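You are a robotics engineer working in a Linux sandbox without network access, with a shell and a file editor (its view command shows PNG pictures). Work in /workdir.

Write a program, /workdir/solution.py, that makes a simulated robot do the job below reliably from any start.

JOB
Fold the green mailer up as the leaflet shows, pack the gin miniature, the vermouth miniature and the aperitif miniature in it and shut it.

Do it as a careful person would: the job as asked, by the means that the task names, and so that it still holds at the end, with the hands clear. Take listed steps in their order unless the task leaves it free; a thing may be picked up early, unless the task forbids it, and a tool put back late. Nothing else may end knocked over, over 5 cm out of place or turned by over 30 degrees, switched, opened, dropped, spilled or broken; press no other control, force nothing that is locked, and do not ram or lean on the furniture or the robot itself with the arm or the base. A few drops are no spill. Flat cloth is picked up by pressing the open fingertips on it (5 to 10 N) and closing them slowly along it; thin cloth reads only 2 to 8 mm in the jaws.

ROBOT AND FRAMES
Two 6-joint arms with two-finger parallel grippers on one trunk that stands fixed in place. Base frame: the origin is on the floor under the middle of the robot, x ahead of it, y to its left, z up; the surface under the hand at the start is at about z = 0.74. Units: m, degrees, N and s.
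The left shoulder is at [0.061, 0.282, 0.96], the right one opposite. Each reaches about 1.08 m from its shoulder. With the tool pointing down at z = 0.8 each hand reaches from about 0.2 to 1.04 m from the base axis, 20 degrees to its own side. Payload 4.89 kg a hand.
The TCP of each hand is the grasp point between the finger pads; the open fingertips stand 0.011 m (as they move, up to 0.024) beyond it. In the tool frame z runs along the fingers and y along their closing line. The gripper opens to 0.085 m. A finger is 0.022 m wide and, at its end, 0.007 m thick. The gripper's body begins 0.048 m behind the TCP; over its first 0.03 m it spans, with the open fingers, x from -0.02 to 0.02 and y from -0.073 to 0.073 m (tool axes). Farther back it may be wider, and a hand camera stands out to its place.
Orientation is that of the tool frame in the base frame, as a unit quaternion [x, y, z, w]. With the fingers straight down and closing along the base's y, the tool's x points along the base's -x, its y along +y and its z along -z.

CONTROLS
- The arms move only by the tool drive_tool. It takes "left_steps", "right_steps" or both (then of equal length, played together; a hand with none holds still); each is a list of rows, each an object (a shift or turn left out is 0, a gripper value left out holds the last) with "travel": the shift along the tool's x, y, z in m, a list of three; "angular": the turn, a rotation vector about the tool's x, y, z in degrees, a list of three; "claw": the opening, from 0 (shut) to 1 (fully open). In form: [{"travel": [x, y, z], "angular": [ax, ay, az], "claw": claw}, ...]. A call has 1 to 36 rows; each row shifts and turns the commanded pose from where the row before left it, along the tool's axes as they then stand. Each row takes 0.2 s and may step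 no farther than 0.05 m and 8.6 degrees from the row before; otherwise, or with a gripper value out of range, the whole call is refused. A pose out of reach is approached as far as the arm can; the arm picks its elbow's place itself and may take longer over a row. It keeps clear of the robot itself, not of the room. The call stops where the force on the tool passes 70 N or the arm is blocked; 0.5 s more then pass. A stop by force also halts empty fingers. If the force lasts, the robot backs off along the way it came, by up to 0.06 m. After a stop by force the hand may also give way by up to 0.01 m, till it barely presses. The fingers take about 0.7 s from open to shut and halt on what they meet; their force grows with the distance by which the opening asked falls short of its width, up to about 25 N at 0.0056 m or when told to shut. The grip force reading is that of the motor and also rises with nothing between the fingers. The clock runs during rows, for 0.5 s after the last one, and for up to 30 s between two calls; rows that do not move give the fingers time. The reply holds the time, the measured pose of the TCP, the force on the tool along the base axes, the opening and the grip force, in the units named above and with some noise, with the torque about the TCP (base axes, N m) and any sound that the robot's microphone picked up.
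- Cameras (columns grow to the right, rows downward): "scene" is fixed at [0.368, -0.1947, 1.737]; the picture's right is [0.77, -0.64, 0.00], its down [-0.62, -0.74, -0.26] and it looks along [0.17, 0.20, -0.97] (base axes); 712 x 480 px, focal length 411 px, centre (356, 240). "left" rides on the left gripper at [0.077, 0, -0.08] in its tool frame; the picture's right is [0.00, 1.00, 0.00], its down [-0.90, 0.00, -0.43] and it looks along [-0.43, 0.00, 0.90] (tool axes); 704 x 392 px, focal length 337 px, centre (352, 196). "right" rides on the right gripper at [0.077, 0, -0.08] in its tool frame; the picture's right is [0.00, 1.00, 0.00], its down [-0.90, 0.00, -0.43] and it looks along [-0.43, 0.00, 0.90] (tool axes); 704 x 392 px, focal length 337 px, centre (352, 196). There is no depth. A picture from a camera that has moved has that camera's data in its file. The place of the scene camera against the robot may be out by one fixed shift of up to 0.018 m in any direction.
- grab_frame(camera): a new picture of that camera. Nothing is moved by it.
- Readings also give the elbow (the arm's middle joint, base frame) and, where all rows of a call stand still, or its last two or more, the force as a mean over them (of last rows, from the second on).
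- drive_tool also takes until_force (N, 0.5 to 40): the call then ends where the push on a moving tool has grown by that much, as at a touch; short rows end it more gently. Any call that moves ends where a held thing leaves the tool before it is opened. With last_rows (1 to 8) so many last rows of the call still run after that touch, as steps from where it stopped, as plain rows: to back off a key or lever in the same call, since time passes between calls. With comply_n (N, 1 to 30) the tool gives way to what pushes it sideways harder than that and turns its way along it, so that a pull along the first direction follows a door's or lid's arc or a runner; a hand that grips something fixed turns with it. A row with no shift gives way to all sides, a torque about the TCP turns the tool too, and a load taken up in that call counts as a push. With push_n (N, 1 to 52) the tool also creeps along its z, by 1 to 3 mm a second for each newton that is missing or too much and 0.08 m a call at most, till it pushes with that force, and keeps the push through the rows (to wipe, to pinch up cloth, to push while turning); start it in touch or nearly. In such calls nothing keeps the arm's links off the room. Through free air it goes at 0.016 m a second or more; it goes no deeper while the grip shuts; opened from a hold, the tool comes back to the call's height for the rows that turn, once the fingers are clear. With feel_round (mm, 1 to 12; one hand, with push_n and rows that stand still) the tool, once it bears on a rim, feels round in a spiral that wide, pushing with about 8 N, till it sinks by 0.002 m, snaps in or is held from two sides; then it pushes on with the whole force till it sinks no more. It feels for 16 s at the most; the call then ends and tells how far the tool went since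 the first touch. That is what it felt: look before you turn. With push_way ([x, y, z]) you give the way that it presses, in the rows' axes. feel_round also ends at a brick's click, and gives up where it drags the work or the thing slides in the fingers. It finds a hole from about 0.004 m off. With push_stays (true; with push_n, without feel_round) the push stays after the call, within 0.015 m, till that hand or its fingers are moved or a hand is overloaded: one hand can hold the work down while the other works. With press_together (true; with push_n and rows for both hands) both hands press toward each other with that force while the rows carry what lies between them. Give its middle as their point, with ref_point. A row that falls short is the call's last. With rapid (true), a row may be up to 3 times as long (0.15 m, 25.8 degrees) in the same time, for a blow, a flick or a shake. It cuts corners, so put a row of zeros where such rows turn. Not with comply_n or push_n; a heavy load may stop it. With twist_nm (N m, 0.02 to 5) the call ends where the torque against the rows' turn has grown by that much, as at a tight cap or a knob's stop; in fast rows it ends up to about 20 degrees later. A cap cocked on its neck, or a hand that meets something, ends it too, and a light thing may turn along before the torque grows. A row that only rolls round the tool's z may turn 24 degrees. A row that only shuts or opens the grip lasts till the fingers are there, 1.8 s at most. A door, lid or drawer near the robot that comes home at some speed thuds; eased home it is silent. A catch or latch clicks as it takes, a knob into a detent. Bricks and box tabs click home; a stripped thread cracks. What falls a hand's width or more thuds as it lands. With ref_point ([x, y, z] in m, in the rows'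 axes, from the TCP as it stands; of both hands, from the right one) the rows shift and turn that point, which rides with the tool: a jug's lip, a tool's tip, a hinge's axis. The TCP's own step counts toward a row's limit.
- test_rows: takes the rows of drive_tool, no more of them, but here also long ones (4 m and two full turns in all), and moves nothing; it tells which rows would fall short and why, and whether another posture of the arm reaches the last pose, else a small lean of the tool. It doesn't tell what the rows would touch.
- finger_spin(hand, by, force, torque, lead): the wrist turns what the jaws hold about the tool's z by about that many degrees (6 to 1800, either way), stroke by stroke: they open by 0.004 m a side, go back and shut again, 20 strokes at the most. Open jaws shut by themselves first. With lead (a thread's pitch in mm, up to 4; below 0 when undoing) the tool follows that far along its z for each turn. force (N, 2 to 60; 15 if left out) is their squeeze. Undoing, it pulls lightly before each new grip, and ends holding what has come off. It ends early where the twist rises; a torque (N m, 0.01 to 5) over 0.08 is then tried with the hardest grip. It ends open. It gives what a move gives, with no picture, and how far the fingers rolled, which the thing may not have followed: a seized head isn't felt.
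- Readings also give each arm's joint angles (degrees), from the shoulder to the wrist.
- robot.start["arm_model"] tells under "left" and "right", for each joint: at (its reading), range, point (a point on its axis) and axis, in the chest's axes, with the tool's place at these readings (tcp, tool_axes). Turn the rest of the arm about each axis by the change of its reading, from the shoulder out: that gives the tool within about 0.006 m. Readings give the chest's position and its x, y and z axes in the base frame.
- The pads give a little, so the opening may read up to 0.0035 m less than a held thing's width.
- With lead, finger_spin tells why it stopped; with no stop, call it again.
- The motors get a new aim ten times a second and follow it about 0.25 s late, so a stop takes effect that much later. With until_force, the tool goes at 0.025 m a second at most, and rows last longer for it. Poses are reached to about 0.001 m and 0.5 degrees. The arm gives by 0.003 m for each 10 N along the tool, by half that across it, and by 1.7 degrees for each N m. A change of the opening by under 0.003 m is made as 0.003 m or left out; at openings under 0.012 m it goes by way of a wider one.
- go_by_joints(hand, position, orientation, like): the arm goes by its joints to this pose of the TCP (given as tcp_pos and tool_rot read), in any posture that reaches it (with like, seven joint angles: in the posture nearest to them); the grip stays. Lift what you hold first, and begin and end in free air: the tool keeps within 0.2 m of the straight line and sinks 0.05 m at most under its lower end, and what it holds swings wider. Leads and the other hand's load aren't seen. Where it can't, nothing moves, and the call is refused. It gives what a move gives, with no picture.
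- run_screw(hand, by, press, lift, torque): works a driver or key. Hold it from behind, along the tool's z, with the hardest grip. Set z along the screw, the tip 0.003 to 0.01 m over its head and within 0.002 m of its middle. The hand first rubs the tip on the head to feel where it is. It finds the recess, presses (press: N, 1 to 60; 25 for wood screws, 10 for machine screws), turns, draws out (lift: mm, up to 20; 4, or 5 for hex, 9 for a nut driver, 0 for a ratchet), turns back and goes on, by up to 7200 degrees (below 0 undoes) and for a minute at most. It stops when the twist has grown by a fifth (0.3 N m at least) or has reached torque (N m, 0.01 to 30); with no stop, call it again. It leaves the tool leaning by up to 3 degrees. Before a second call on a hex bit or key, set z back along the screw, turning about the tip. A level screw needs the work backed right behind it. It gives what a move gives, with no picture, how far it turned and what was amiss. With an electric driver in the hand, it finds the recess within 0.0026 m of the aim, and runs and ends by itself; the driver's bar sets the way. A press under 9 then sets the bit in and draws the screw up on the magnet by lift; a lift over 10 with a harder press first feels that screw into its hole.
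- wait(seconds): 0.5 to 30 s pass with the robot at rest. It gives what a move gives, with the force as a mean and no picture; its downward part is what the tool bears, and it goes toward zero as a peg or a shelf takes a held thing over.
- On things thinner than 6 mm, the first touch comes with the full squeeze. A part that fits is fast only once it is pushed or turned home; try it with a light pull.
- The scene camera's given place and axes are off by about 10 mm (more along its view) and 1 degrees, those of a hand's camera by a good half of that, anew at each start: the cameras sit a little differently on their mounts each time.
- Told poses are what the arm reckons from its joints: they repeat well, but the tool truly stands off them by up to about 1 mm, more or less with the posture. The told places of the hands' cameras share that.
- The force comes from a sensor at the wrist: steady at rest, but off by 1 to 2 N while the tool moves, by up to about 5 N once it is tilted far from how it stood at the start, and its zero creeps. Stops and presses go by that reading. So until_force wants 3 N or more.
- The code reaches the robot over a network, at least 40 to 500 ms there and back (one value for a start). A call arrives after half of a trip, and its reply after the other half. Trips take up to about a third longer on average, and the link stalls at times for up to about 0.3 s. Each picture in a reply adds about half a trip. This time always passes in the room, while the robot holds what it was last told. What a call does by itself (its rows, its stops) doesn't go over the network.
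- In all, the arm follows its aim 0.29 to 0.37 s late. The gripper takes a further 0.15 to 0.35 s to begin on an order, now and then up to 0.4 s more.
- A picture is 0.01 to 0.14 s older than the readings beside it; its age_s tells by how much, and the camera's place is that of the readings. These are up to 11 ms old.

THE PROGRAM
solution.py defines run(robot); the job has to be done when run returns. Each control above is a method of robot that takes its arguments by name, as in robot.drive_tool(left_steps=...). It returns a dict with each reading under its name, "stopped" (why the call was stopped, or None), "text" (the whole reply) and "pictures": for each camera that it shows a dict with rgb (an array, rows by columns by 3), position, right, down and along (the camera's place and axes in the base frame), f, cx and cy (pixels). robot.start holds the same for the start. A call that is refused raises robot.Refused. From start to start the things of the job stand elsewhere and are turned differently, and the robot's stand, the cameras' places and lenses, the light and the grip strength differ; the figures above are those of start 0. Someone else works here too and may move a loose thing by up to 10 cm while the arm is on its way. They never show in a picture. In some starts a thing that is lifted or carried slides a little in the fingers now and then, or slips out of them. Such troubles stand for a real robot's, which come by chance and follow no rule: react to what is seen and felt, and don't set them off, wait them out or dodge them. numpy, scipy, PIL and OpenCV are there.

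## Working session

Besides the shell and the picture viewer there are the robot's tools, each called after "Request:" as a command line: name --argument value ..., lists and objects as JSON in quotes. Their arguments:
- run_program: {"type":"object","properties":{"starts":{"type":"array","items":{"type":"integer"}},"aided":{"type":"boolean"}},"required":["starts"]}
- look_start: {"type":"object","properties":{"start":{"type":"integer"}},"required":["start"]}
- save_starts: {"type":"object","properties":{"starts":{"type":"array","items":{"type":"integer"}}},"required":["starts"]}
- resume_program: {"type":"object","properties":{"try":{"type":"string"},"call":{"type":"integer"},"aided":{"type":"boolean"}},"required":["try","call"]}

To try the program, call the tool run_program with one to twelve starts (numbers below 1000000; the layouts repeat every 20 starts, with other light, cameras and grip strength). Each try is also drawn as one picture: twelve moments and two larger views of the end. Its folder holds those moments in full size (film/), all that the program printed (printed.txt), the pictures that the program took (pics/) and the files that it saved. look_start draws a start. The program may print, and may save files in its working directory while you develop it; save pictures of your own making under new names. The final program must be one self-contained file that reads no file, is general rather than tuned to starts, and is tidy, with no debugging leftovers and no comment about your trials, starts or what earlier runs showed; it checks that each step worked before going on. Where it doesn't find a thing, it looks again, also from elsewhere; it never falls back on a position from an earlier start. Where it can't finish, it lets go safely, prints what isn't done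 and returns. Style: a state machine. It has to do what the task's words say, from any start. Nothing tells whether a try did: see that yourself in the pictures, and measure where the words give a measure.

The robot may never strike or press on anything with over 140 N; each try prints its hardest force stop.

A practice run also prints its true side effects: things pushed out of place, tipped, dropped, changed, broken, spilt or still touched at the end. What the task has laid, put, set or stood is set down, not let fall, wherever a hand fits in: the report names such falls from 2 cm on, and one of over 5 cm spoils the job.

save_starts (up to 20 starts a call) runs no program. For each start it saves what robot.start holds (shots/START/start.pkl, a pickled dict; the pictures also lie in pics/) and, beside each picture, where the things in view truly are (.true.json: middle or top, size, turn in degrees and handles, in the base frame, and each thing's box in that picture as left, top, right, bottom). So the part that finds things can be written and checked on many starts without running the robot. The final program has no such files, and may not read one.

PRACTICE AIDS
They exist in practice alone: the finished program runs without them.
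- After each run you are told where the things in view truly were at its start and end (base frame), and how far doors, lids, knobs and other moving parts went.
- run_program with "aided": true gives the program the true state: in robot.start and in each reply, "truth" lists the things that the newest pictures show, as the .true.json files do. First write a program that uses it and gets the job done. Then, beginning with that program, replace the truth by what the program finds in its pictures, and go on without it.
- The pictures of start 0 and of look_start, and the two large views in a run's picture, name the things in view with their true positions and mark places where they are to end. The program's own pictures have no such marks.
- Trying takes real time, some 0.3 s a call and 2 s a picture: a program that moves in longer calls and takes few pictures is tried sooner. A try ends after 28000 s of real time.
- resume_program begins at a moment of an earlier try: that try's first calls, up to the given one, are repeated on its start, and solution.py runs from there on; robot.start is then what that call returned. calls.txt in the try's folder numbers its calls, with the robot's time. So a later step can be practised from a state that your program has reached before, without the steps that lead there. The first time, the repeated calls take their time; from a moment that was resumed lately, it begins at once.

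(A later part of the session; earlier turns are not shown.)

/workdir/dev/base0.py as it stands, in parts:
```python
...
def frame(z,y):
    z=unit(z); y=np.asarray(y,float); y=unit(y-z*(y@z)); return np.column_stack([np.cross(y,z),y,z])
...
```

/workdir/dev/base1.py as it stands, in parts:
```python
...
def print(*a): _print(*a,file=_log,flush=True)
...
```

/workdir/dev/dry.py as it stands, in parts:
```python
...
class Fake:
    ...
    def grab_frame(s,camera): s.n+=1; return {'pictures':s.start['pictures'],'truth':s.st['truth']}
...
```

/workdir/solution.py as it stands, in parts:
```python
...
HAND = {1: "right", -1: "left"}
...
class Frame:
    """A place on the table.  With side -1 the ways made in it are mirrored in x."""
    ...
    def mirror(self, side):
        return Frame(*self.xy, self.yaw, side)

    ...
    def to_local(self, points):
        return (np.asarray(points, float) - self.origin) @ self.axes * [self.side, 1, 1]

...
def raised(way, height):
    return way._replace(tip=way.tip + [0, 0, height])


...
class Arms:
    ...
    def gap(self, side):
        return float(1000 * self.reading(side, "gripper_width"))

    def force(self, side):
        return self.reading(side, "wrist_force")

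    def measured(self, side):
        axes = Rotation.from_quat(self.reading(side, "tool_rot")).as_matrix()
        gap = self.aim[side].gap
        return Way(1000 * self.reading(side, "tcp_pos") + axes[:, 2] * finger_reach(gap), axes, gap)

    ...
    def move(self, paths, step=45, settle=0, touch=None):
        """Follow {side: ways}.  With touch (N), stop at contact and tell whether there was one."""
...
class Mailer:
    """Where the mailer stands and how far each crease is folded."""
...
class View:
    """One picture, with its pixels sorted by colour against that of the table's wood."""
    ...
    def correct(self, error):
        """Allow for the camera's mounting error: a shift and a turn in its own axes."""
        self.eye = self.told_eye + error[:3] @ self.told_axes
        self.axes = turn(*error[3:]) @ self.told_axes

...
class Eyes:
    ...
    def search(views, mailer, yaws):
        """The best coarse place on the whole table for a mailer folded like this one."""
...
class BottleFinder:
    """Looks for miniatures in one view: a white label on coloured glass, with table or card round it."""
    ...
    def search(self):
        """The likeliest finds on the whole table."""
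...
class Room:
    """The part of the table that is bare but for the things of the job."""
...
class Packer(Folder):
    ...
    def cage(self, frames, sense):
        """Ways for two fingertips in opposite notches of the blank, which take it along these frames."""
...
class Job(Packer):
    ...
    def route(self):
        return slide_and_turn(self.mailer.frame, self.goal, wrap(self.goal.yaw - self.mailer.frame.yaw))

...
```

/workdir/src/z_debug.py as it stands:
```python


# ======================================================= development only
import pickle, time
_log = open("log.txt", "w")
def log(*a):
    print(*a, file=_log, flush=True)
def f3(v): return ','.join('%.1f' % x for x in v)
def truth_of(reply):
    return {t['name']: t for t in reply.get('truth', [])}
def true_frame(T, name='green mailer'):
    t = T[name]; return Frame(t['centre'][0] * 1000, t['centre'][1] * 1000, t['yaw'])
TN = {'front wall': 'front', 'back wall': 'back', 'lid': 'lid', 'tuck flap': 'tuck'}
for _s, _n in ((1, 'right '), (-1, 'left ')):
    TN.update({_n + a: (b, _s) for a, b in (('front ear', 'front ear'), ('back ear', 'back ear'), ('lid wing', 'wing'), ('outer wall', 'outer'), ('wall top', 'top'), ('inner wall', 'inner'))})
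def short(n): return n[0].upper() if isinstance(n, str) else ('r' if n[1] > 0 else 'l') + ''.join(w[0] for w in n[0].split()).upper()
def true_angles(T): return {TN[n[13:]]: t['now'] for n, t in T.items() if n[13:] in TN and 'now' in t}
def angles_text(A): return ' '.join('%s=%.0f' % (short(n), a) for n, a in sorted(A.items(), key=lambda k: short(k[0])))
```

```bash
cd /workdir && dev/L
```

```text
== #1 survey t=1
== #13 clear t=13
  #20 picked gin t=26 164.7,266.6,45.2 F 0.4,0.3,-1.6 w44 | 10.4,-217.3,249.9 F 0.2,-0.9,-0.3 w0  
  #23 down t=33 41.5,427.6,8.1 F 0.4,0.0,-0.1 w44 | 10.5,-217.3,249.9 F 0.1,-0.6,-0.4 w0  
#29 seen 614.0,-120.0,-14.0 
== #29 clear t=39
  #36 picked aperitif t=56 4.2,-220.8,45.0 F -0.1,-0.8,-1.2 w44 | -169.2,421.0,250.1 F -0.5,-0.4,-0.5 w0  
  #39 down t=63 -7.4,-244.1,7.5 F -1.2,-0.6,2.2 w44 | -169.2,421.1,250.1 F -0.2,-0.0,-0.7 w0  
#45 seen 614.0,-120.0,-14.0 
== #45 clear t=71
  #52 picked vermouth t=85 -90.7,389.8,44.6 F 0.3,0.3,-2.3 w44 | 9.7,-218.3,249.7 F 0.3,-1.4,-0.4 w0  
  #55 down t=93 -115.4,437.8,7.6 F 0.4,0.3,-0.2 w44 | 9.7,-218.3,249.8 F 0.3,-1.3,-0.2 w0  
#61 seen 614.0,-120.0,-14.0 
== #61 clear t=100
  #70 picked gin t=116 43.5,425.3,44.1 F 0.4,0.2,-1.8 w44 | 9.5,-218.3,249.7 F 1.1,-1.3,-0.8 w0  
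  #73 down t=120 42.1,425.3,6.4 F 0.4,0.2,0.1 w44 | 9.5,-218.3,249.7 F 1.0,-1.5,-0.6 w0  
#79 seen 614.0,-120.0,-14.0 
== #79 clear t=127
  #88 picked gin t=142 42.4,425.8,44.7 F -0.2,0.1,-2.6 w44 | 9.7,-218.7,250.1 F 0.5,-0.8,-0.2 w0  
  #91 down t=146 41.8,426.2,6.7 F 0.5,0.9,0.7 w44 | 9.7,-218.7,250.1 F 0.6,-0.8,-0.1 w0  
#97 seen 614.0,-120.0,-14.0 
== #97 clear t=153
  #104 picked gin t=168 40.9,425.2,43.4 F 0.1,0.4,-2.6 w44 | 9.7,-218.7,250.4 F 0.3,-1.4,-0.3 w0  
  #107 down t=172 42.3,425.9,6.3 F -0.2,0.5,0.0 w44 | 9.7,-218.7,250.4 F 0.5,-1.4,-0.5 w0  
#113 seen 614.0,-120.0,-14.0 
== #113 clear t=179
  #122 picked gin t=194 42.0,426.7,44.0 F 0.7,0.2,-2.1 w44 | 9.3,-218.9,249.4 F 0.4,-1.0,-1.0 w0  
  #125 down t=199 42.1,426.6,6.9 F -0.0,0.0,-0.2 w44 | 9.2,-219.0,249.5 F 0.2,-0.9,-0.7 w0  
#131 seen 614.0,-120.0,-14.0 
== #131 clear t=206
  #140 picked gin t=222 42.3,425.7,44.8 F 0.4,0.0,-1.9 w44 | 9.4,-218.6,249.8 F 0.1,-1.4,-0.9 w0  
  #143 down t=226 42.2,426.5,7.6 F 0.1,0.8,-0.4 w44 | 9.4,-218.6,249.9 F 0.1,-1.5,-1.0 w0  
#149 seen 614.0,-120.0,-14.0 
== #149 clear t=233
  #158 picked gin t=248 42.0,426.3,44.2 F -0.1,0.8,-1.8 w44 | 9.7,-218.5,249.6 F 0.4,-1.6,-0.4 w0  
  #161 down t=253 42.6,426.1,6.8 F -0.2,-0.1,-0.3 w44 | 9.7,-218.5,249.6 F 0.5,-1.4,-0.5 w0  
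#167 seen 614.0,-120.0,-14.0 
== #167 clear t=260
  #176 picked gin t=275 42.6,426.7,44.6 F 0.6,0.5,-2.2 w44 | 9.5,-218.6,250.1 F 0.8,-1.2,-0.4 w0  
  #179 down t=280 42.3,426.8,6.8 F 0.3,0.1,0.5 w44 | 9.5,-218.6,250.2 F 0.6,-1.1,-0.4 w0  
#185 seen 614.0,-120.0,-14.0 
== #185 clear t=286
  #194 picked gin t=302 42.0,427.0,44.7 F 0.2,0.0,-1.4 w44 | 9.5,-218.7,249.8 F 0.4,-1.1,-0.5 w0  
  #197 down t=306 42.0,426.1,7.3 F 0.2,0.3,2.1 w44 | 9.6,-218.7,249.8 F 0.4,-1.1,-0.8 w0  
#203 seen 614.0,-120.0,-14.0 
== #203 clear t=313
  #212 picked gin t=329 42.0,425.5,43.7 F 0.5,0.2,-1.9 w44 | 10.1,-218.6,249.7 F 0.1,-1.1,-0.6 w0  
  #215 down t=333 42.4,426.6,6.1 F -0.1,-0.1,0.6 w44 | 10.1,-218.6,249.7 F 0.2,-1.0,-0.8 w0  
#221 seen 614.0,-120.0,-14.0 
== #221 clear t=340
  #230 picked gin t=356 42.5,426.2,44.4 F -0.3,0.2,-1.8 w44 | 9.4,-218.7,249.9 F 0.3,-1.0,-0.6 w0  
  #233 down t=360 42.0,426.3,7.2 F 0.1,0.1,0.4 w44 | 9.4,-218.7,250.0 F 0.4,-1.0,-0.4 w0  
#239 seen 614.0,-120.0,-14.0 
== #239 clear t=367
  #248 picked gin t=383 42.2,426.4,44.6 F -0.0,0.0,-2.1 w44 | 9.6,-218.6,250.0 F 0.9,-0.8,-0.7 w0  
  #251 down t=387 42.1,426.2,6.9 F -0.1,0.2,1.0 w44 | 9.7,-218.7,250.1 F 0.7,-0.9,-0.5 w0  
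#257 seen 614.0,-120.0,-14.0 
== #257 clear t=394
  #266 picked gin t=409 41.0,425.8,44.0 F 0.3,-0.4,-1.8 w44 | 9.3,-218.5,249.7 F 1.0,-1.2,-0.8 w0  
  #269 down t=414 41.2,426.1,6.5 F 0.3,-0.3,-0.6 w44 | 9.3,-218.5,249.8 F 1.1,-1.0,-0.8 w0  
#275 seen 614.0,-120.0,-14.0 
== #275 clear t=421
== #275 place t=421
  #278 caged t=429 -158.2,70.7,-0.1 F 0.3,0.4,-1.1 w0 | 159.0,-70.3,-0.0 F 1.4,-0.7,-0.4 w0  
  #279 pushed t=432 -124.2,128.7,-0.2 F -0.1,-1.1,1.7 w0 | 192.1,-12.1,0.1 F 1.0,-1.0,-0.1 w0  
#284 seen 593.0,-63.0,-16.0 
== #284 clear t=438
  #293 picked gin t=454 22.4,374.6,44.5 F 0.1,-0.1,-2.1 w44 | -34.2,-267.9,250.2 F 0.6,-1.0,-0.3 w0  
  #296 down t=458 21.9,375.0,7.3 F 0.7,-0.3,-0.4 w44 | -34.2,-267.9,250.2 F 0.6,-1.0,-0.4 w0  
#302 seen 593.0,-63.0,-16.0 
== #302 clear t=465
== #302 place t=465
  #305 caged t=473 156.8,-71.0,-0.0 F 0.7,-0.1,-0.3 w0 | -158.9,70.4,-0.2 F 0.1,-0.2,0.5 w0  
  #306 pushed t=480 166.2,181.4,2.4 F 4.4,-0.4,10.0 w0 | -55.1,-84.1,-0.2 F -0.7,-0.3,0.6 w0  
#311 seen 529.0,-17.0,-80.0 
== #311 clear t=487
== #311 place t=487
  #314 caged t=497 156.7,-69.0,0.1 F -0.3,-0.5,-0.8 w0 | -158.4,70.2,-0.1 F -0.5,-1.1,-0.1 w0  
  #315 pushed t=499 179.1,-14.9,2.6 F -1.4,-3.6,8.1 w0 | -155.9,67.1,-0.1 F -0.5,0.0,-0.3 w0  
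#320 seen 548.0,-4.0,-87.0 
== #320 clear t=507
== #320 place t=507
== #320 walls t=507
  #325 bear 2.0 missing 0.4 t=517 20.9,-135.0,0.1 F 0.9,-7.8,0.3 w0 | 22.3,81.8,5.6 F -1.0,-1.6,16.5 w0  
  #326 lifted t=522 21.4,-97.9,111.2 F 0.1,-0.7,-0.6 w0 | 22.4,82.3,5.6 F -1.4,-1.0,17.7 w0  
  #329 floor down t=533 21.5,-111.9,12.4 F -0.8,-0.7,-2.0 w0 | 0.4,3.5,7.9 F -1.5,-4.7,18.8 w0  
  #331 front t=540 30.9,-135.1,80.4 F -0.4,0.1,-2.7 w0 | 0.4,3.6,7.9 F -1.5,-4.1,18.7 w0  
#340 seen 548.0,-4.0,-87.0 
== #340 back t=559
  #346 back t=578 -20.3,13.7,18.3 F 0.3,-0.9,-0.3 w0 | -147.6,2.7,7.6 F -0.1,-5.9,23.5 w0  
  #350 front t=597 -25.8,-20.8,14.4 F 0.1,-0.7,-0.6 w0 | -147.6,3.0,7.6 F 0.2,-4.5,23.1 w0  
#356 seen 548.0,-4.0,-87.0 
== #356 ears t=605
  #360 ear t=621 50.0,36.4,15.0 F -0.2,-0.8,-1.3 w0 | -43.9,-4.5,4.1 F -2.3,-5.4,22.4 w0  
  #363 ear t=637 49.9,-35.3,13.1 F 0.1,-1.0,0.1 w0 | -43.8,-4.3,4.1 F -2.0,-4.6,22.1 w0  
#369 seen 548.0,-4.0,-87.0 
  #373 ear t=661 49.7,39.0,15.3 F 0.7,-0.5,0.0 w0 | -44.9,-7.2,4.0 F -2.1,-5.1,20.2 w0  
  #376 ear t=677 50.4,-32.2,12.3 F 0.6,-0.5,-0.3 w0 | -44.8,-6.9,4.0 F -0.3,-3.7,20.8 w0  
#382 seen 549.0,-4.0,-87.0 
== #382 sides t=684
  #394 bear 2.0 missing 0.4 t=716 239.2,-1.6,-0.0 F 7.2,-0.7,-0.6 w0 | -44.4,-4.4,4.1 F -2.1,-4.6,22.9 w0  
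  #396 side lifted t=722 190.4,-0.6,85.3 F 2.0,-1.7,-0.9 w0 | -44.5,-4.3,4.1 F -2.1,-4.0,22.7 w0 rI=15 rO=18 rT=40 
  #402 rolled t=744 119.0,-1.3,12.8 F 1.3,-1.9,0.4 w71 | -44.6,-3.9,4.0 F -3.0,-2.9,22.3 w0 rI=1 rO=138 rT=17 
  #404 pinched t=748 90.3,-1.0,11.2 F 3.5,-0.4,0.0 w0 | -44.6,-3.9,4.0 F -3.0,-3.0,22.6 w0 rO=136 
  #407 pressed t=755 87.2,-1.2,65.6 F -3.2,-2.5,16.3 w0 | -44.6,-3.8,4.0 F -2.2,-2.0,22.1 w0 rO=102 rT=19 
#413 seen 549.0,-3.0,-87.0 rO=80
SETBACK stopped in row 4 (right hand): the force on the tool passed its limit at 80 N (the readings are from after the stop); the commanded pose is now the measured one
  #415 at t=766 220.8,-46.7,209.5 F -0.3,-1.1,1.1 w0 | -42.0,-7.7,40.7 F -7.0,-5.8,20.5 w0 B=-4 F=-3 rFE=2 rO=148 rT=25 
```

```bash
cd /workdir && cat > src/x_dev.py <<'E'

import base64, zlib
class Spy:
    def __init__(s, robot): s.r = robot; s.T = {}; s.pics = {}; s.Refused = robot.Refused; s.start = robot.start; s.n = 0
    def __getattr__(s, name):
        def call(**k):
            r = getattr(s.r, name)(**k); s.T.update(truth_of(r)); s.n += 1
            if name == 'grab_frame': s.pics[k['camera']] = r['pictures'][k['camera']]
            return r
        return call
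def freeze(v):
    if isinstance(v, Frame): return ('#F', *v.xy, v.yaw)
    if isinstance(v, Mailer): return ('#M', freeze(v.frame), v.angles)
    if isinstance(v, Room): return ('#R', v.__dict__)
    if type(v) is dict: return {k: freeze(x) for k, x in v.items()}
    return v
def thaw(v):
    if type(v) is dict: return {k: thaw(x) for k, x in v.items()}
    if type(v) is tuple and v and isinstance(v[0], str):
        if v[0] == '#F': return Frame(*v[1:])
        if v[0] == '#M': return Mailer(thaw(v[1]), v[2])
        if v[0] == '#R': r = Room.__new__(Room); r.__dict__ = v[1]; return r
    return v
class Dev(Job):
    def __init__(s, robot):
        s.spy = Spy(robot); super().__init__(s.spy); s.sets = []; s.seen = {}; s.saved = {}; s.state = getattr(s, 'state', 'survey')
        if RESUME:
            d = thaw(pickle.loads(zlib.decompress(base64.b64decode(RESUME)))); s.eyes.errors, s.eyes.wood, n = d.pop('_'); s.spy.n += n; s.__dict__.update(d)
    def save(s):
        s.saved[s.spy.n] = zlib.compress(pickle.dumps(freeze({**{k: v for k, v in s.__dict__.items() if k not in ('spy', 'arms', 'eyes', 'sets', 'saved', 'robot', 'views')}, '_': (s.eyes.errors, s.eyes.wood, s.spy.n)})))
        pickle.dump(s.saved, open('saved.pkl', 'wb'))
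    def changes(s):
        A = true_angles(s.spy.T); D = {n: a for n, a in A.items() if abs(a - s.seen.get(n, 0)) > 1.5}; s.seen.update(D); return angles_text(D)
    def note(s, tag):
        F = s.mailer.frame.mirror(s.side); A = s.arms
        if not QUIET: log('  #%d %s' % (s.spy.n, tag), ' | '.join(f"{HAND[k][0]} {f3(F.to_local(A.measured(k).tip))} F {f3(A.force(k) @ F.axes * [s.side, 1, 1])}" + (f" w{A.gap(k):.0f}" if A.gap(k) > 1 else '') for k in (s.side, -s.side)), s.changes(), A.heard)
    def dump(s, tag):
        s.sets.append({'tag': tag, 'n': s.spy.n, 'pics': dict(s.spy.pics), 'truth': dict(s.spy.T), 'errors': dict(s.eyes.errors), 'wood': s.eyes.wood, 'frame': (*s.mailer.frame.xy, s.mailer.frame.yaw), 'angles': s.mailer.angles})
        pickle.dump(s.sets, open('sets.pkl', 'wb'))
    def shot(s, c, tag=''):
        s.k = getattr(s, 'k', 0) + 1; im = s.spy.grab_frame(camera=c)['pictures'][c]['rgb'][:, :, ::-1].copy()
        cv2.putText(im, f'{s.k} {tag}', (5, 20), 0, 0.6, (0, 255, 255), 2); cv2.imwrite(f's{s.k:02d}.png', im)
    def locate(s, views):
        s.dump(s.state)
        s.mailer = Mailer(true_frame(s.spy.T), true_angles(s.spy.T))
        log('#%d seen' % s.spy.n, f3([*s.mailer.frame.xy, s.mailer.frame.yaw]), s.changes())
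def run(robot):
    J = Dev(robot)
    if 'experiment' in globals(): return experiment(J)
    for _ in range(30):
        if J.state == 'done': break
        J.save(); log('== #%d' % J.spy.n, J.state, 't=%.0f' % J.arms.reply['clock'])
        try: J.state = getattr(J, J.state)()
        except Setback as e:
            log('SETBACK', e); J.note('at'); break
E
cat > dev/mk <<'E'
#!/usr/bin/env python3
"""dev/mk [-e experiment.py] [-q] [run call]: build solution.py with the debug harness"""
import sys,glob,pickle,base64,ast,os
os.chdir('/workdir'); a=sys.argv[1:]; extra=''; quiet='-q' in a; a=[x for x in a if x!='-q']
if a[:1]==['-e']: extra=open(a[1]).read(); a=a[2:]
res=base64.b64encode(pickle.load(open(f'runs/{a[0]}/saved.pkl','rb'))[int(a[1])]).decode() if a else ''
s=''.join(open(f).read() for f in sorted(glob.glob('src/[a-i]_*.py'))+['src/z_debug.py'])+f'RESUME={res!r}\nQUIET={quiet}\n'+open('src/x_dev.py').read()+extra
ast.parse(s); open('solution.py','w').write(s)
E
cat > /tmp/e.py <<'E'
def experiment(J):
    J.shot('scene'); J.mailer = Mailer(true_frame(J.spy.T)); J.goal = Frame(552,0,-90); J.side=1
    fr = J.route(); paths = J.cage(fr, -1); frame = fr[0]; beside = {}
    for side, path in paths.items():
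        away = np.sign(frame.to_local(path[0].tip)) * [5, 5, 0]
        beside[side] = path[0]._replace(tip=path[0].tip + frame.axes @ away)
    J.arms.move({side: [raised(way, 150), raised(way, 10)] for side, way in beside.items()})
    J.arms.move({side: [way, paths[side][0]] for side, way in beside.items()}, step=5)
    for k in range(1,len(paths[1])):
        for t in (1/3,2/3,1):
            J.arms.move({s:[p[k]._replace(tip=p[k-1].tip+(p[k].tip-p[k-1].tip)*t)] for s,p in paths.items()},settle=2); J.note('%d x=%.0f'%(k,J.arms.measured(-1).tip[0]))
    J.shot('left'); J.shot('scene'); log(true_frame(J.spy.T).xy,true_frame(J.spy.T).yaw)
E
chmod +x dev/mk; dev/mk -e /tmp/e.py; python - <<'E'
import sys; sys.path.insert(0,'/workdir/dev')
from vt1 import *
S=pickle.load(open('/workdir/runs/042_start0/sets.pkl','rb')); x=S[4]
for c,p in x['pics'].items():
    v=View(c,p,x['wood']); v.correct(x['errors'][c]); print(c,[(f.name,round(f.score,2),f3([*f.frame.xy,f.frame.yaw])) for f in BottleFinder(v).search() if f.score>.2])
cv2.imwrite('/workdir/v/a.jpg',np.hstack([x['pics'][c]['rgb'][:392,:704,::-1] for c in ('scene','left')]))
E
```

```text
scene [('vermouth', np.float32(0.57), '817.5,273.0,90.0'), ('aperitif', np.float32(0.81), '560.5,-355.5,272.2'), ('gin', np.float32(0.24), '701.5,303.0,269.2'), ('aperitif', np.float32(0.81), '560.5,-355.5,272.2'), ('vermouth', np.float32(0.57), '817.0,272.5,450.0'), ('vermouth', np.float32(0.57), '817.5,273.0,90.0')]
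left [('aperitif', np.float32(0.61), '560.5,-357.0,270.8'), ('aperitif', np.float32(0.36), '540.0,-333.5,-7.5'), ('aperitif', np.float32(0.61), '560.5,-357.0,270.8'), ('aperitif', np.float32(0.61), '560.5,-357.5,270.0'), ('aperitif', np.float32(0.61), '560.5,-357.0,270.8'), ('aperitif', np.float32(0.61), '560.5,-357.5,270.0'), ('aperitif', np.float32(0.4), '523.5,-356.0,450.0')]
right [('gin', np.float32(0.44), '671.0,277.5,139.5'), ('vermouth', np.float32(0.23), '497.0,585.5,57.8'), ('gin', np.float32(0.53), '663.5,292.0,101.2'), ('vermouth', np.float32(0.25), '545.0,367.5,179.2')]
```

View /workdir/v/a.jpg

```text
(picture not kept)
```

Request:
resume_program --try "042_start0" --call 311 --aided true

```text
start 0: the program ran to its end; ended at 509 s after 15 calls; force stops 0; side effects: kit box left side is still touched; picture: runs/043_start0/film.png
truly, at the start (base frame, m): green mailer middle [0.614, -0.12, 0.742], turned -14.0 degrees; gin miniature middle [0.52, 0.189, 0.75], turned -7.0 degrees; green mailer inside top [0.615, -0.116, 0.743], turned -14.0 degrees; vermouth miniature middle [0.805, 0.244, 0.75], turned -55.0 degrees; aperitif miniature middle [0.56, -0.345, 0.75], turned 149.0 degrees; green mailer tuck flap middle [0.679, 0.14, 0.742], turned to 0.0 degrees (shut 90.0, open 0.0); green mailer front wall middle [0.592, -0.208, 0.742], turned to -0.0 degrees (shut 90.0, open 0.0); green mailer right front ear middle [0.705, -0.235, 0.742], turned to -0.0 degrees (shut 90.0, open 0.0); copper tray middle [0.645, 0.495, 0.751], turned -90.0 degrees; green mailer left front ear middle [0.48, -0.179, 0.742], turned to -0.0 degrees (shut 90.0, open 0.0); green mailer lid middle [0.658, 0.056, 0.742], turned to 0.0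 degrees (shut 90.0, open 0.0); green mailer left lid wing middle [0.555, 0.082, 0.742], turned to 0.0 degrees (shut 90.0, open 0.0); green mailer right outer wall middle [0.737, -0.15, 0.742], turned to -0.0 degrees (shut 90.0, open 0.0); green mailer right lid wing middle [0.761, 0.031, 0.742], turned to -0.0 degrees (shut 90.0, open 0.0); green mailer right wall top middle [0.771, -0.159, 0.742], turned to -0.0 degrees (shut 90.0, open 0.0); green mailer left outer wall middle [0.492, -0.089, 0.742], turned to -0.1 degrees (shut 90.0, open 0.0)
truly, at the end (base frame, m): green mailer middle [0.55, 0.001, 0.742], turned -88.0 degrees; gin miniature middle [0.666, 0.304, 0.75], turned 91.0 degrees; green mailer inside top [0.554, 0.001, 0.743], turned -88.0 degrees; vermouth miniature middle [0.82, 0.277, 0.75], turned 90.0 degrees; green mailer right back ear middle [0.644, -0.112, 0.742], turned to 0.2 degrees (shut 90.0, open 0.0); green mailer left front ear middle [0.455, 0.114, 0.742], turned to 0.8 degrees (shut 90.0, open 0.0); green mailer left wall top middle [0.544, 0.163, 0.741], turned to 0.5 degrees (shut 90.0, open 0.0); green mailer right wall top middle [0.556, -0.161, 0.742], turned to 0.3 degrees (shut 90.0, open 0.0); green mailer left outer wall middle [0.545, 0.127, 0.741], turned to -0.0 degrees (shut 90.0, open 0.0); green mailer left inner wall middle [0.542, 0.198, 0.742], turned to 0.3 degrees (shut 90.0, open 0.0); green mailer right outer wall middle [0.555, -0.125, 0.742], turned to -0.0 degrees (shut 90.0, open 0.0); green mailer right inner wall middle [0.558, -0.196, 0.742], turned to 0.2 degrees (shut 90.0, open 0.0); green mailer right lid wing middle [0.736, -0.098, 0.742], turned to 0.0 degrees (shut 90.0, open 0.0); green mailer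 left back ear middle [0.635, 0.121, 0.742], turned to 0.0 degrees (shut 90.0, open 0.0); green mailer front wall middle [0.459, -0.003, 0.742], turned to 0.8 degrees (shut 90.0, open 0.0); green mailer right front ear middle [0.464, -0.119, 0.742], turned to 0.3 degrees (shut 90.0, open 0.0)
truly, parts that move: green mailer tuck flap turns from 90 (shut) to 0 (open) degrees: 0 at the start, 0 to 0 on the way, 0 at the end; green mailer front wall turns from 90 (shut) to 0 (open) degrees: -0 at the start, -0 to 0.8 on the way, 0.8 at the end; green mailer right front ear turns from 90 (shut) to 0 (open) degrees: -0 at the start, -0 to 0.3 on the way, 0.3 at the end; green mailer left front ear turns from 90 (shut) to 0 (open) degrees: -0 at the start, -0 to 0.8 on the way, 0.8 at the end; green mailer lid turns from 90 (shut) to 0 (open) degrees: 0 at the start, 0 to 0 on the way, 0 at the end; green mailer left lid wing turns from 90 (shut) to 0 (open) degrees: 0 at the start, 0 to 0 on the way, 0 at the end; green mailer right outer wall turns from 90 (shut) to 0 (open) degrees: -0 at the start, -0 to -0 on the way, -0 at the end; green mailer right lid wing turns from 90 (shut) to 0 (open) degrees: -0 at the start, -0 to -0 on the way, 0 at the end
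```

```bash
cd /workdir && dev/L
```

```text
  #5 1 x=440 r 156.7,79.1,-0.3 F 0.8,-1.0,-0.1 | l -158.9,-62.0,0.1 F -0.1,-0.7,-0.6  
  #6 1 x=448 r 155.8,87.4,-0.3 F 1.3,-0.4,-0.4 | l -158.7,-54.1,1.8 F -0.6,-2.4,3.1  
  #7 1 x=456 r 154.9,96.0,0.4 F 0.7,-0.9,-0.3 | l -159.8,-46.3,2.0 F -0.2,-3.0,4.2  
  #8 2 x=460 r 154.8,91.1,-0.2 F 0.1,-0.5,-0.2 | l -162.9,-41.2,2.1 F 1.0,-2.0,3.9  
  #9 2 x=464 r 155.5,86.2,-0.2 F 0.4,-1.0,-0.8 | l -166.1,-36.6,2.2 F 0.8,-2.0,4.0  
  #10 2 x=468 r 155.2,82.0,-0.1 F 0.3,-0.6,-0.4 | l -169.7,-31.6,2.3 F 1.8,-1.4,4.0  
  #11 3 x=473 r 155.3,77.3,-0.1 F 0.1,-0.5,-0.5 | l -173.7,-26.7,2.4 F 1.0,-1.9,3.9  
  #12 3 x=477 r 155.2,72.6,0.1 F 0.2,-0.5,-0.6 | l -176.0,-21.6,2.2 F 0.1,-2.3,4.1  
  #13 3 x=481 r 154.8,67.7,0.1 F 0.3,-0.4,-0.3 | l -179.2,-16.7,2.2 F 1.8,-2.5,3.9  
[550.   1.] -88.0
```

```bash
cd /workdir && cat > /tmp/e.py <<'E'
def experiment(J):
    J.shot('scene'); J.mailer = Mailer(true_frame(J.spy.T)); J.side=1; F=J.mailer.frame
    P=lambda y,z=-0.3,d=0:((158.5+d,70.8+y+d,z,-90),(-158.5-d,-70.8+y-d,z,90))
    def go(*a,**k):
        p=P(*a); J.go([p[0]],[p[1]],**k)
    go(0,150,5); go(0,10,5); go(0,-.3,5,step=5); go(0,step=5)
    for y in range(2,22,2):
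        go(y,settle=2); J.note('%d x=%.0f'%(y,J.arms.measured(-1).tip[0])); 
        if y in (2,8,12,18): J.shot('left',str(y)); log('      ',F.to_local(true_frame(J.spy.T).origin),J.spy.T['green mailer']['yaw'],J.spy.T['green mailer']['tilt'])
E
dev/mk -e /tmp/e.py
```

```text
(no output)
```

Request:
resume_program --try "042_start0" --call 311 --aided true

```text
start 0: the program ran to its end; ended at 513 s after 20 calls; force stops 0; side effects: kit box right back ear is still touched; kit box left side is still touched; picture: runs/044_start0/film.png
truly, at the start (base frame, m): green mailer middle [0.614, -0.12, 0.742], turned -14.0 degrees; gin miniature middle [0.52, 0.189, 0.75], turned -7.0 degrees; green mailer inside top [0.615, -0.116, 0.743], turned -14.0 degrees; vermouth miniature middle [0.805, 0.244, 0.75], turned -55.0 degrees; aperitif miniature middle [0.56, -0.345, 0.75], turned 149.0 degrees; green mailer tuck flap middle [0.679, 0.14, 0.742], turned to 0.0 degrees (shut 90.0, open 0.0); green mailer front wall middle [0.592, -0.208, 0.742], turned to -0.0 degrees (shut 90.0, open 0.0); green mailer right front ear middle [0.705, -0.235, 0.742], turned to -0.0 degrees (shut 90.0, open 0.0); copper tray middle [0.645, 0.495, 0.751], turned -90.0 degrees; green mailer left front ear middle [0.48, -0.179, 0.742], turned to -0.0 degrees (shut 90.0, open 0.0); green mailer lid middle [0.658, 0.056, 0.742], turned to 0.0 degrees (shut 90.0, open 0.0); green mailer left lid wing middle [0.555, 0.082, 0.742], turned to 0.0 degrees (shut 90.0, open 0.0); green mailer right outer wall middle [0.737, -0.15, 0.742], turned to -0.0 degrees (shut 90.0, open 0.0); green mailer right lid wing middle [0.761, 0.031, 0.742], turned to -0.0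 degrees (shut 90.0, open 0.0); green mailer right wall top middle [0.771, -0.159, 0.742], turned to -0.0 degrees (shut 90.0, open 0.0); green mailer left outer wall middle [0.492, -0.089, 0.742], turned to -0.1 degrees (shut 90.0, open 0.0)
truly, at the end (base frame, m): green mailer middle [0.542, -0.016, 0.742], turned -80.0 degrees; gin miniature middle [0.666, 0.304, 0.75], turned 91.0 degrees; green mailer inside top [0.545, -0.015, 0.743], turned -80.0 degrees; vermouth miniature middle [0.82, 0.277, 0.75], turned 90.0 degrees; aperitif miniature middle [0.559, -0.355, 0.75], turned -90.0 degrees; green mailer right back ear middle [0.65, -0.115, 0.742], turned to 0.1 degrees (shut 90.0, open 0.0); green mailer left front ear middle [0.433, 0.084, 0.742], turned to 0.8 degrees (shut 90.0, open 0.0); green mailer left wall top middle [0.515, 0.144, 0.741], turned to 0.2 degrees (shut 90.0, open 0.0); green mailer left outer wall middle [0.521, 0.109, 0.741], turned to -0.0 degrees (shut 90.0, open 0.0); green mailer left inner wall middle [0.509, 0.179, 0.742], turned to 0.3 degrees (shut 90.0, open 0.0); green mailer right wall top middle [0.568, -0.175, 0.742], turned to 0.3 degrees (shut 90.0, open 0.0); green mailer right outer wall middle [0.562, -0.14, 0.742], turned to 0.0 degrees (shut 90.0, open 0.0); green mailer right inner wall middle [0.574, -0.21, 0.742], turned to 0.2 degrees (shut 90.0, open 0.0); green mailer right lid wing middle [0.739, -0.09, 0.742], turned to 0.0 degrees (shut 90.0, open 0.0); green mailer back wall middle [0.632, 0.0, 0.742], turned to -0.0 degrees (shut 90.0, open 0.0); green mailer front wall middle [0.452, -0.031, 0.742], turned to 0.8 degrees (shut 90.0, open 0.0)
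truly, parts that move: green mailer tuck flap turns from 90 (shut) to 0 (open) degrees: 0 at the start, 0 to 0 on the way, 0 at the end; green mailer front wall turns from 90 (shut) to 0 (open) degrees: -0 at the start, -0 to 0.8 on the way, 0.8 at the end; green mailer right front ear turns from 90 (shut) to 0 (open) degrees: -0 at the start, -0 to 0.3 on the way, 0.3 at the end; green mailer left front ear turns from 90 (shut) to 0 (open) degrees: -0 at the start, -0 to 0.8 on the way, 0.8 at the end; green mailer lid turns from 90 (shut) to 0 (open) degrees: 0 at the start, 0 to 0 on the way, 0 at the end; green mailer left lid wing turns from 90 (shut) to 0 (open) degrees: 0 at the start, 0 to 0 on the way, 0 at the end; green mailer right outer wall turns from 90 (shut) to 0 (open) degrees: -0 at the start, -0 to -0 on the way, 0 at the end; green mailer right lid wing turns from 90 (shut) to 0 (open) degrees: -0 at the start, -0 to -0 on the way, 0 at the end
```

```bash
cd /workdir && dev/L; python - <<'E'
import cv2,glob,numpy as np
d=sorted(glob.glob('runs/*'))[-1]
ims=[cv2.resize(cv2.imread(d+'/s%02d.png'%k)[170:330,250:450],None,fx=2,fy=2,interpolation=cv2.INTER_CUBIC) for k in (2,3,4,5)]
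cv2.imwrite('v/a.jpg',np.clip(np.hstack(ims)*1.6,0,255).astype(np.uint8))
E
```

```text
  #7 2 x=434 r 156.9,72.9,0.1 F 0.8,-1.1,-1.0 | l -157.6,-68.3,0.4 F -0.3,-0.8,-0.8  
       [0. 0. 0.] -80.0 0
  #9 4 x=436 r 157.7,74.7,-0.4 F -0.1,-1.5,0.6 | l -157.7,-67.0,0.4 F -0.1,-0.9,-1.3  
  #10 6 x=438 r 157.2,77.1,-0.2 F 0.4,-0.8,-0.2 | l -157.4,-64.6,1.4 F -0.0,-0.8,2.4  
  #11 8 x=440 r 158.0,79.4,-0.1 F 0.2,-1.0,-0.2 | l -157.3,-62.9,1.4 F 0.5,-1.3,2.4  
       [0.34729636 1.96961551 0.        ] -80.0 0
  #13 10 x=441 r 157.6,81.4,-0.0 F -0.1,-0.9,0.0 | l -157.8,-61.1,1.4 F 0.7,-1.4,2.0  
  #14 12 x=444 r 158.0,82.7,0.2 F 0.8,-1.0,-0.3 | l -157.7,-59.0,1.6 F -0.4,-1.7,2.4  
       [0.86824089 4.92403877 0.        ] -81.0 0
  #16 14 x=446 r 157.4,84.9,0.1 F 1.4,-0.5,-0.5 | l -157.6,-56.8,1.8 F -1.3,-2.0,3.6  
  #17 16 x=448 r 157.8,87.3,0.2 F -0.2,-0.9,0.3 | l -157.6,-54.5,1.9 F -0.0,-2.9,3.8  
  #18 18 x=450 r 157.8,88.8,0.1 F 0.2,-0.6,-0.2 | l -157.5,-52.5,1.9 F -0.1,-3.2,4.2  
       [ 0.75167402 10.02172571  0.        ] -81.0 0
  #20 20 x=452 r 157.6,90.8,0.3 F 0.5,-0.7,-0.4 | l -157.3,-50.8,1.9 F -0.0,-2.9,4.2  
```

View /workdir/v/a.jpg

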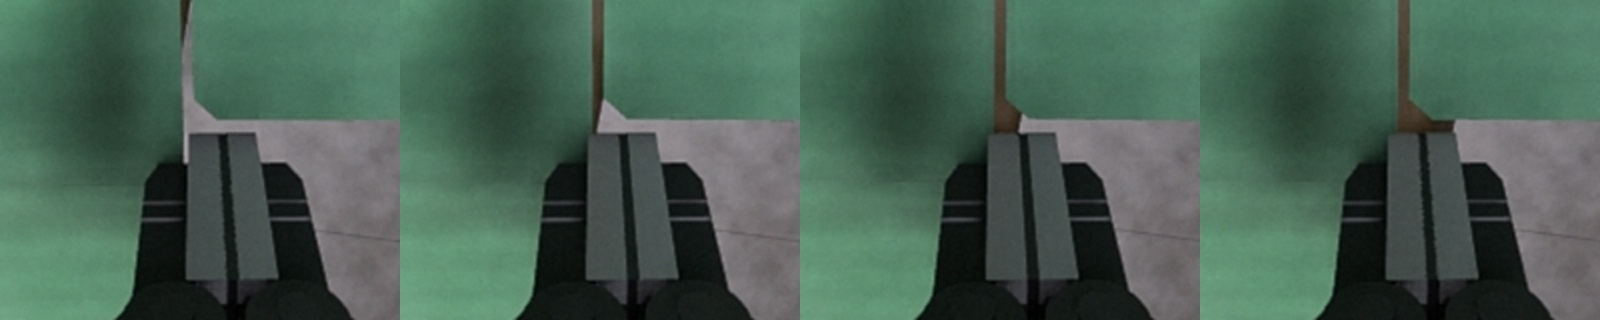

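```bash
cd /workdir && ls -la . src dev && wc -l src/*.py
```

```text
.:
total 104
drwxr-xr-x 10 agent agent  4096 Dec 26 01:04 .
drwxr-xr-x 22 root  root   4096 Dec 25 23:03 ..
drwxr-xr-x  2 agent agent  4096 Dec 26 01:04 __pycache__
drwxr-xr-x  2 agent agent  4096 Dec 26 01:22 dev
drwxr-xr-x  2 agent agent  4096 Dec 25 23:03 pics
drwxr-xr-x 63 agent agent  4096 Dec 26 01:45 runs
drwxr-xr-x 22 agent agent  4096 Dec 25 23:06 shots
-rw-r--r--  1 agent agent 60447 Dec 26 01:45 solution.py
drwxr-xr-x  2 agent agent  4096 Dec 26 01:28 src
drwxr-xr-x  3 agent agent  4096 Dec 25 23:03 start0
drwxr-xr-x  2 agent agent  4096 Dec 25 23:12 v

dev:
total 108
drwxr-xr-x  2 agent agent  4096 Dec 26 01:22 .
drwxr-xr-x 10 agent agent  4096 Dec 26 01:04 ..
-rwxr-xr-x  1 agent agent    65 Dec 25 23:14 L
-rw-r--r--  1 agent agent  1615 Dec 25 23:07 base0.py
-rw-r--r--  1 agent agent  5406 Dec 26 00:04 base1.py
-rw-r--r--  1 agent agent  2691 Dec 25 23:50 dry.py
-rw-r--r--  1 agent agent   922 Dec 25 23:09 geo.py
-rwxr-xr-x  1 agent agent   604 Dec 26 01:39 mk
-rw-r--r--  1 agent agent  7436 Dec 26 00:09 model.py
-rw-r--r--  1 agent agent   663 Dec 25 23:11 mont.py
-rw-r--r--  1 agent agent  1001 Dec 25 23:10 rect.py
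-rw-r--r--  1 agent agent 13512 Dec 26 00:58 st1.py
-rw-r--r--  1 agent agent 13512 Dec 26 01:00 st1_ok.py
-rw-r--r--  1 agent agent  2170 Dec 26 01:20 vt1.py
-rw-r--r--  1 agent agent  1384 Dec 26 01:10 vt2.py
-rw-r--r--  1 agent agent  1421 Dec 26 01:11 vt3.py
-rw-r--r--  1 agent agent  1654 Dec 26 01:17 vt4.py
-rw-r--r--  1 agent agent   991 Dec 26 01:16 vt5.py
-rw-r--r--  1 agent agent  1789 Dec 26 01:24 vt6.py

src:
total 92
drwxr-xr-x  2 agent agent  4096 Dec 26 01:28 .
drwxr-xr-x 10 agent agent  4096 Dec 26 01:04 ..
-rw-r--r--  1 agent agent  7336 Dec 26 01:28 a_core.py
-rw-r--r--  1 agent agent  3633 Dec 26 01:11 b_card.py
-rw-r--r--  1 agent agent 10364 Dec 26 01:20 c_eyes.py
-rw-r--r--  1 agent agent  4843 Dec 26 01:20 d_bottles.py
-rw-r--r--  1 agent agent  3536 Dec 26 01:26 e_room.py
-rw-r--r--  1 agent agent  3963 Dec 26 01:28 f_poses.py
-rw-r--r--  1 agent agent 11092 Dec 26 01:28 g_hands.py
-rw-r--r--  1 agent agent  5895 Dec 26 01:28 h_carry.py
-rw-r--r--  1 agent agent  4781 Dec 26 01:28 i_job.py
-rw-r--r--  1 agent agent  2573 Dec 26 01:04 x_collect.py
-rw-r--r--  1 agent agent  3289 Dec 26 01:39 x_dev.py
-rw-r--r--  1 agent agent   754 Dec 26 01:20 x_t.py
-rw-r--r--  1 agent agent  1111 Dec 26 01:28 z_debug.py
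  182 src/a_core.py
   77 src/b_card.py
  204 src/c_eyes.py
   92 src/d_bottles.py
   62 src/e_room.py
   95 src/f_poses.py
  195 src/g_hands.py
  107 src/h_carry.py
  127 src/i_job.py
   40 src/x_collect.py
   55 src/x_dev.py
   16 src/x_t.py
   18 src/z_debug.py
 1270 total
```

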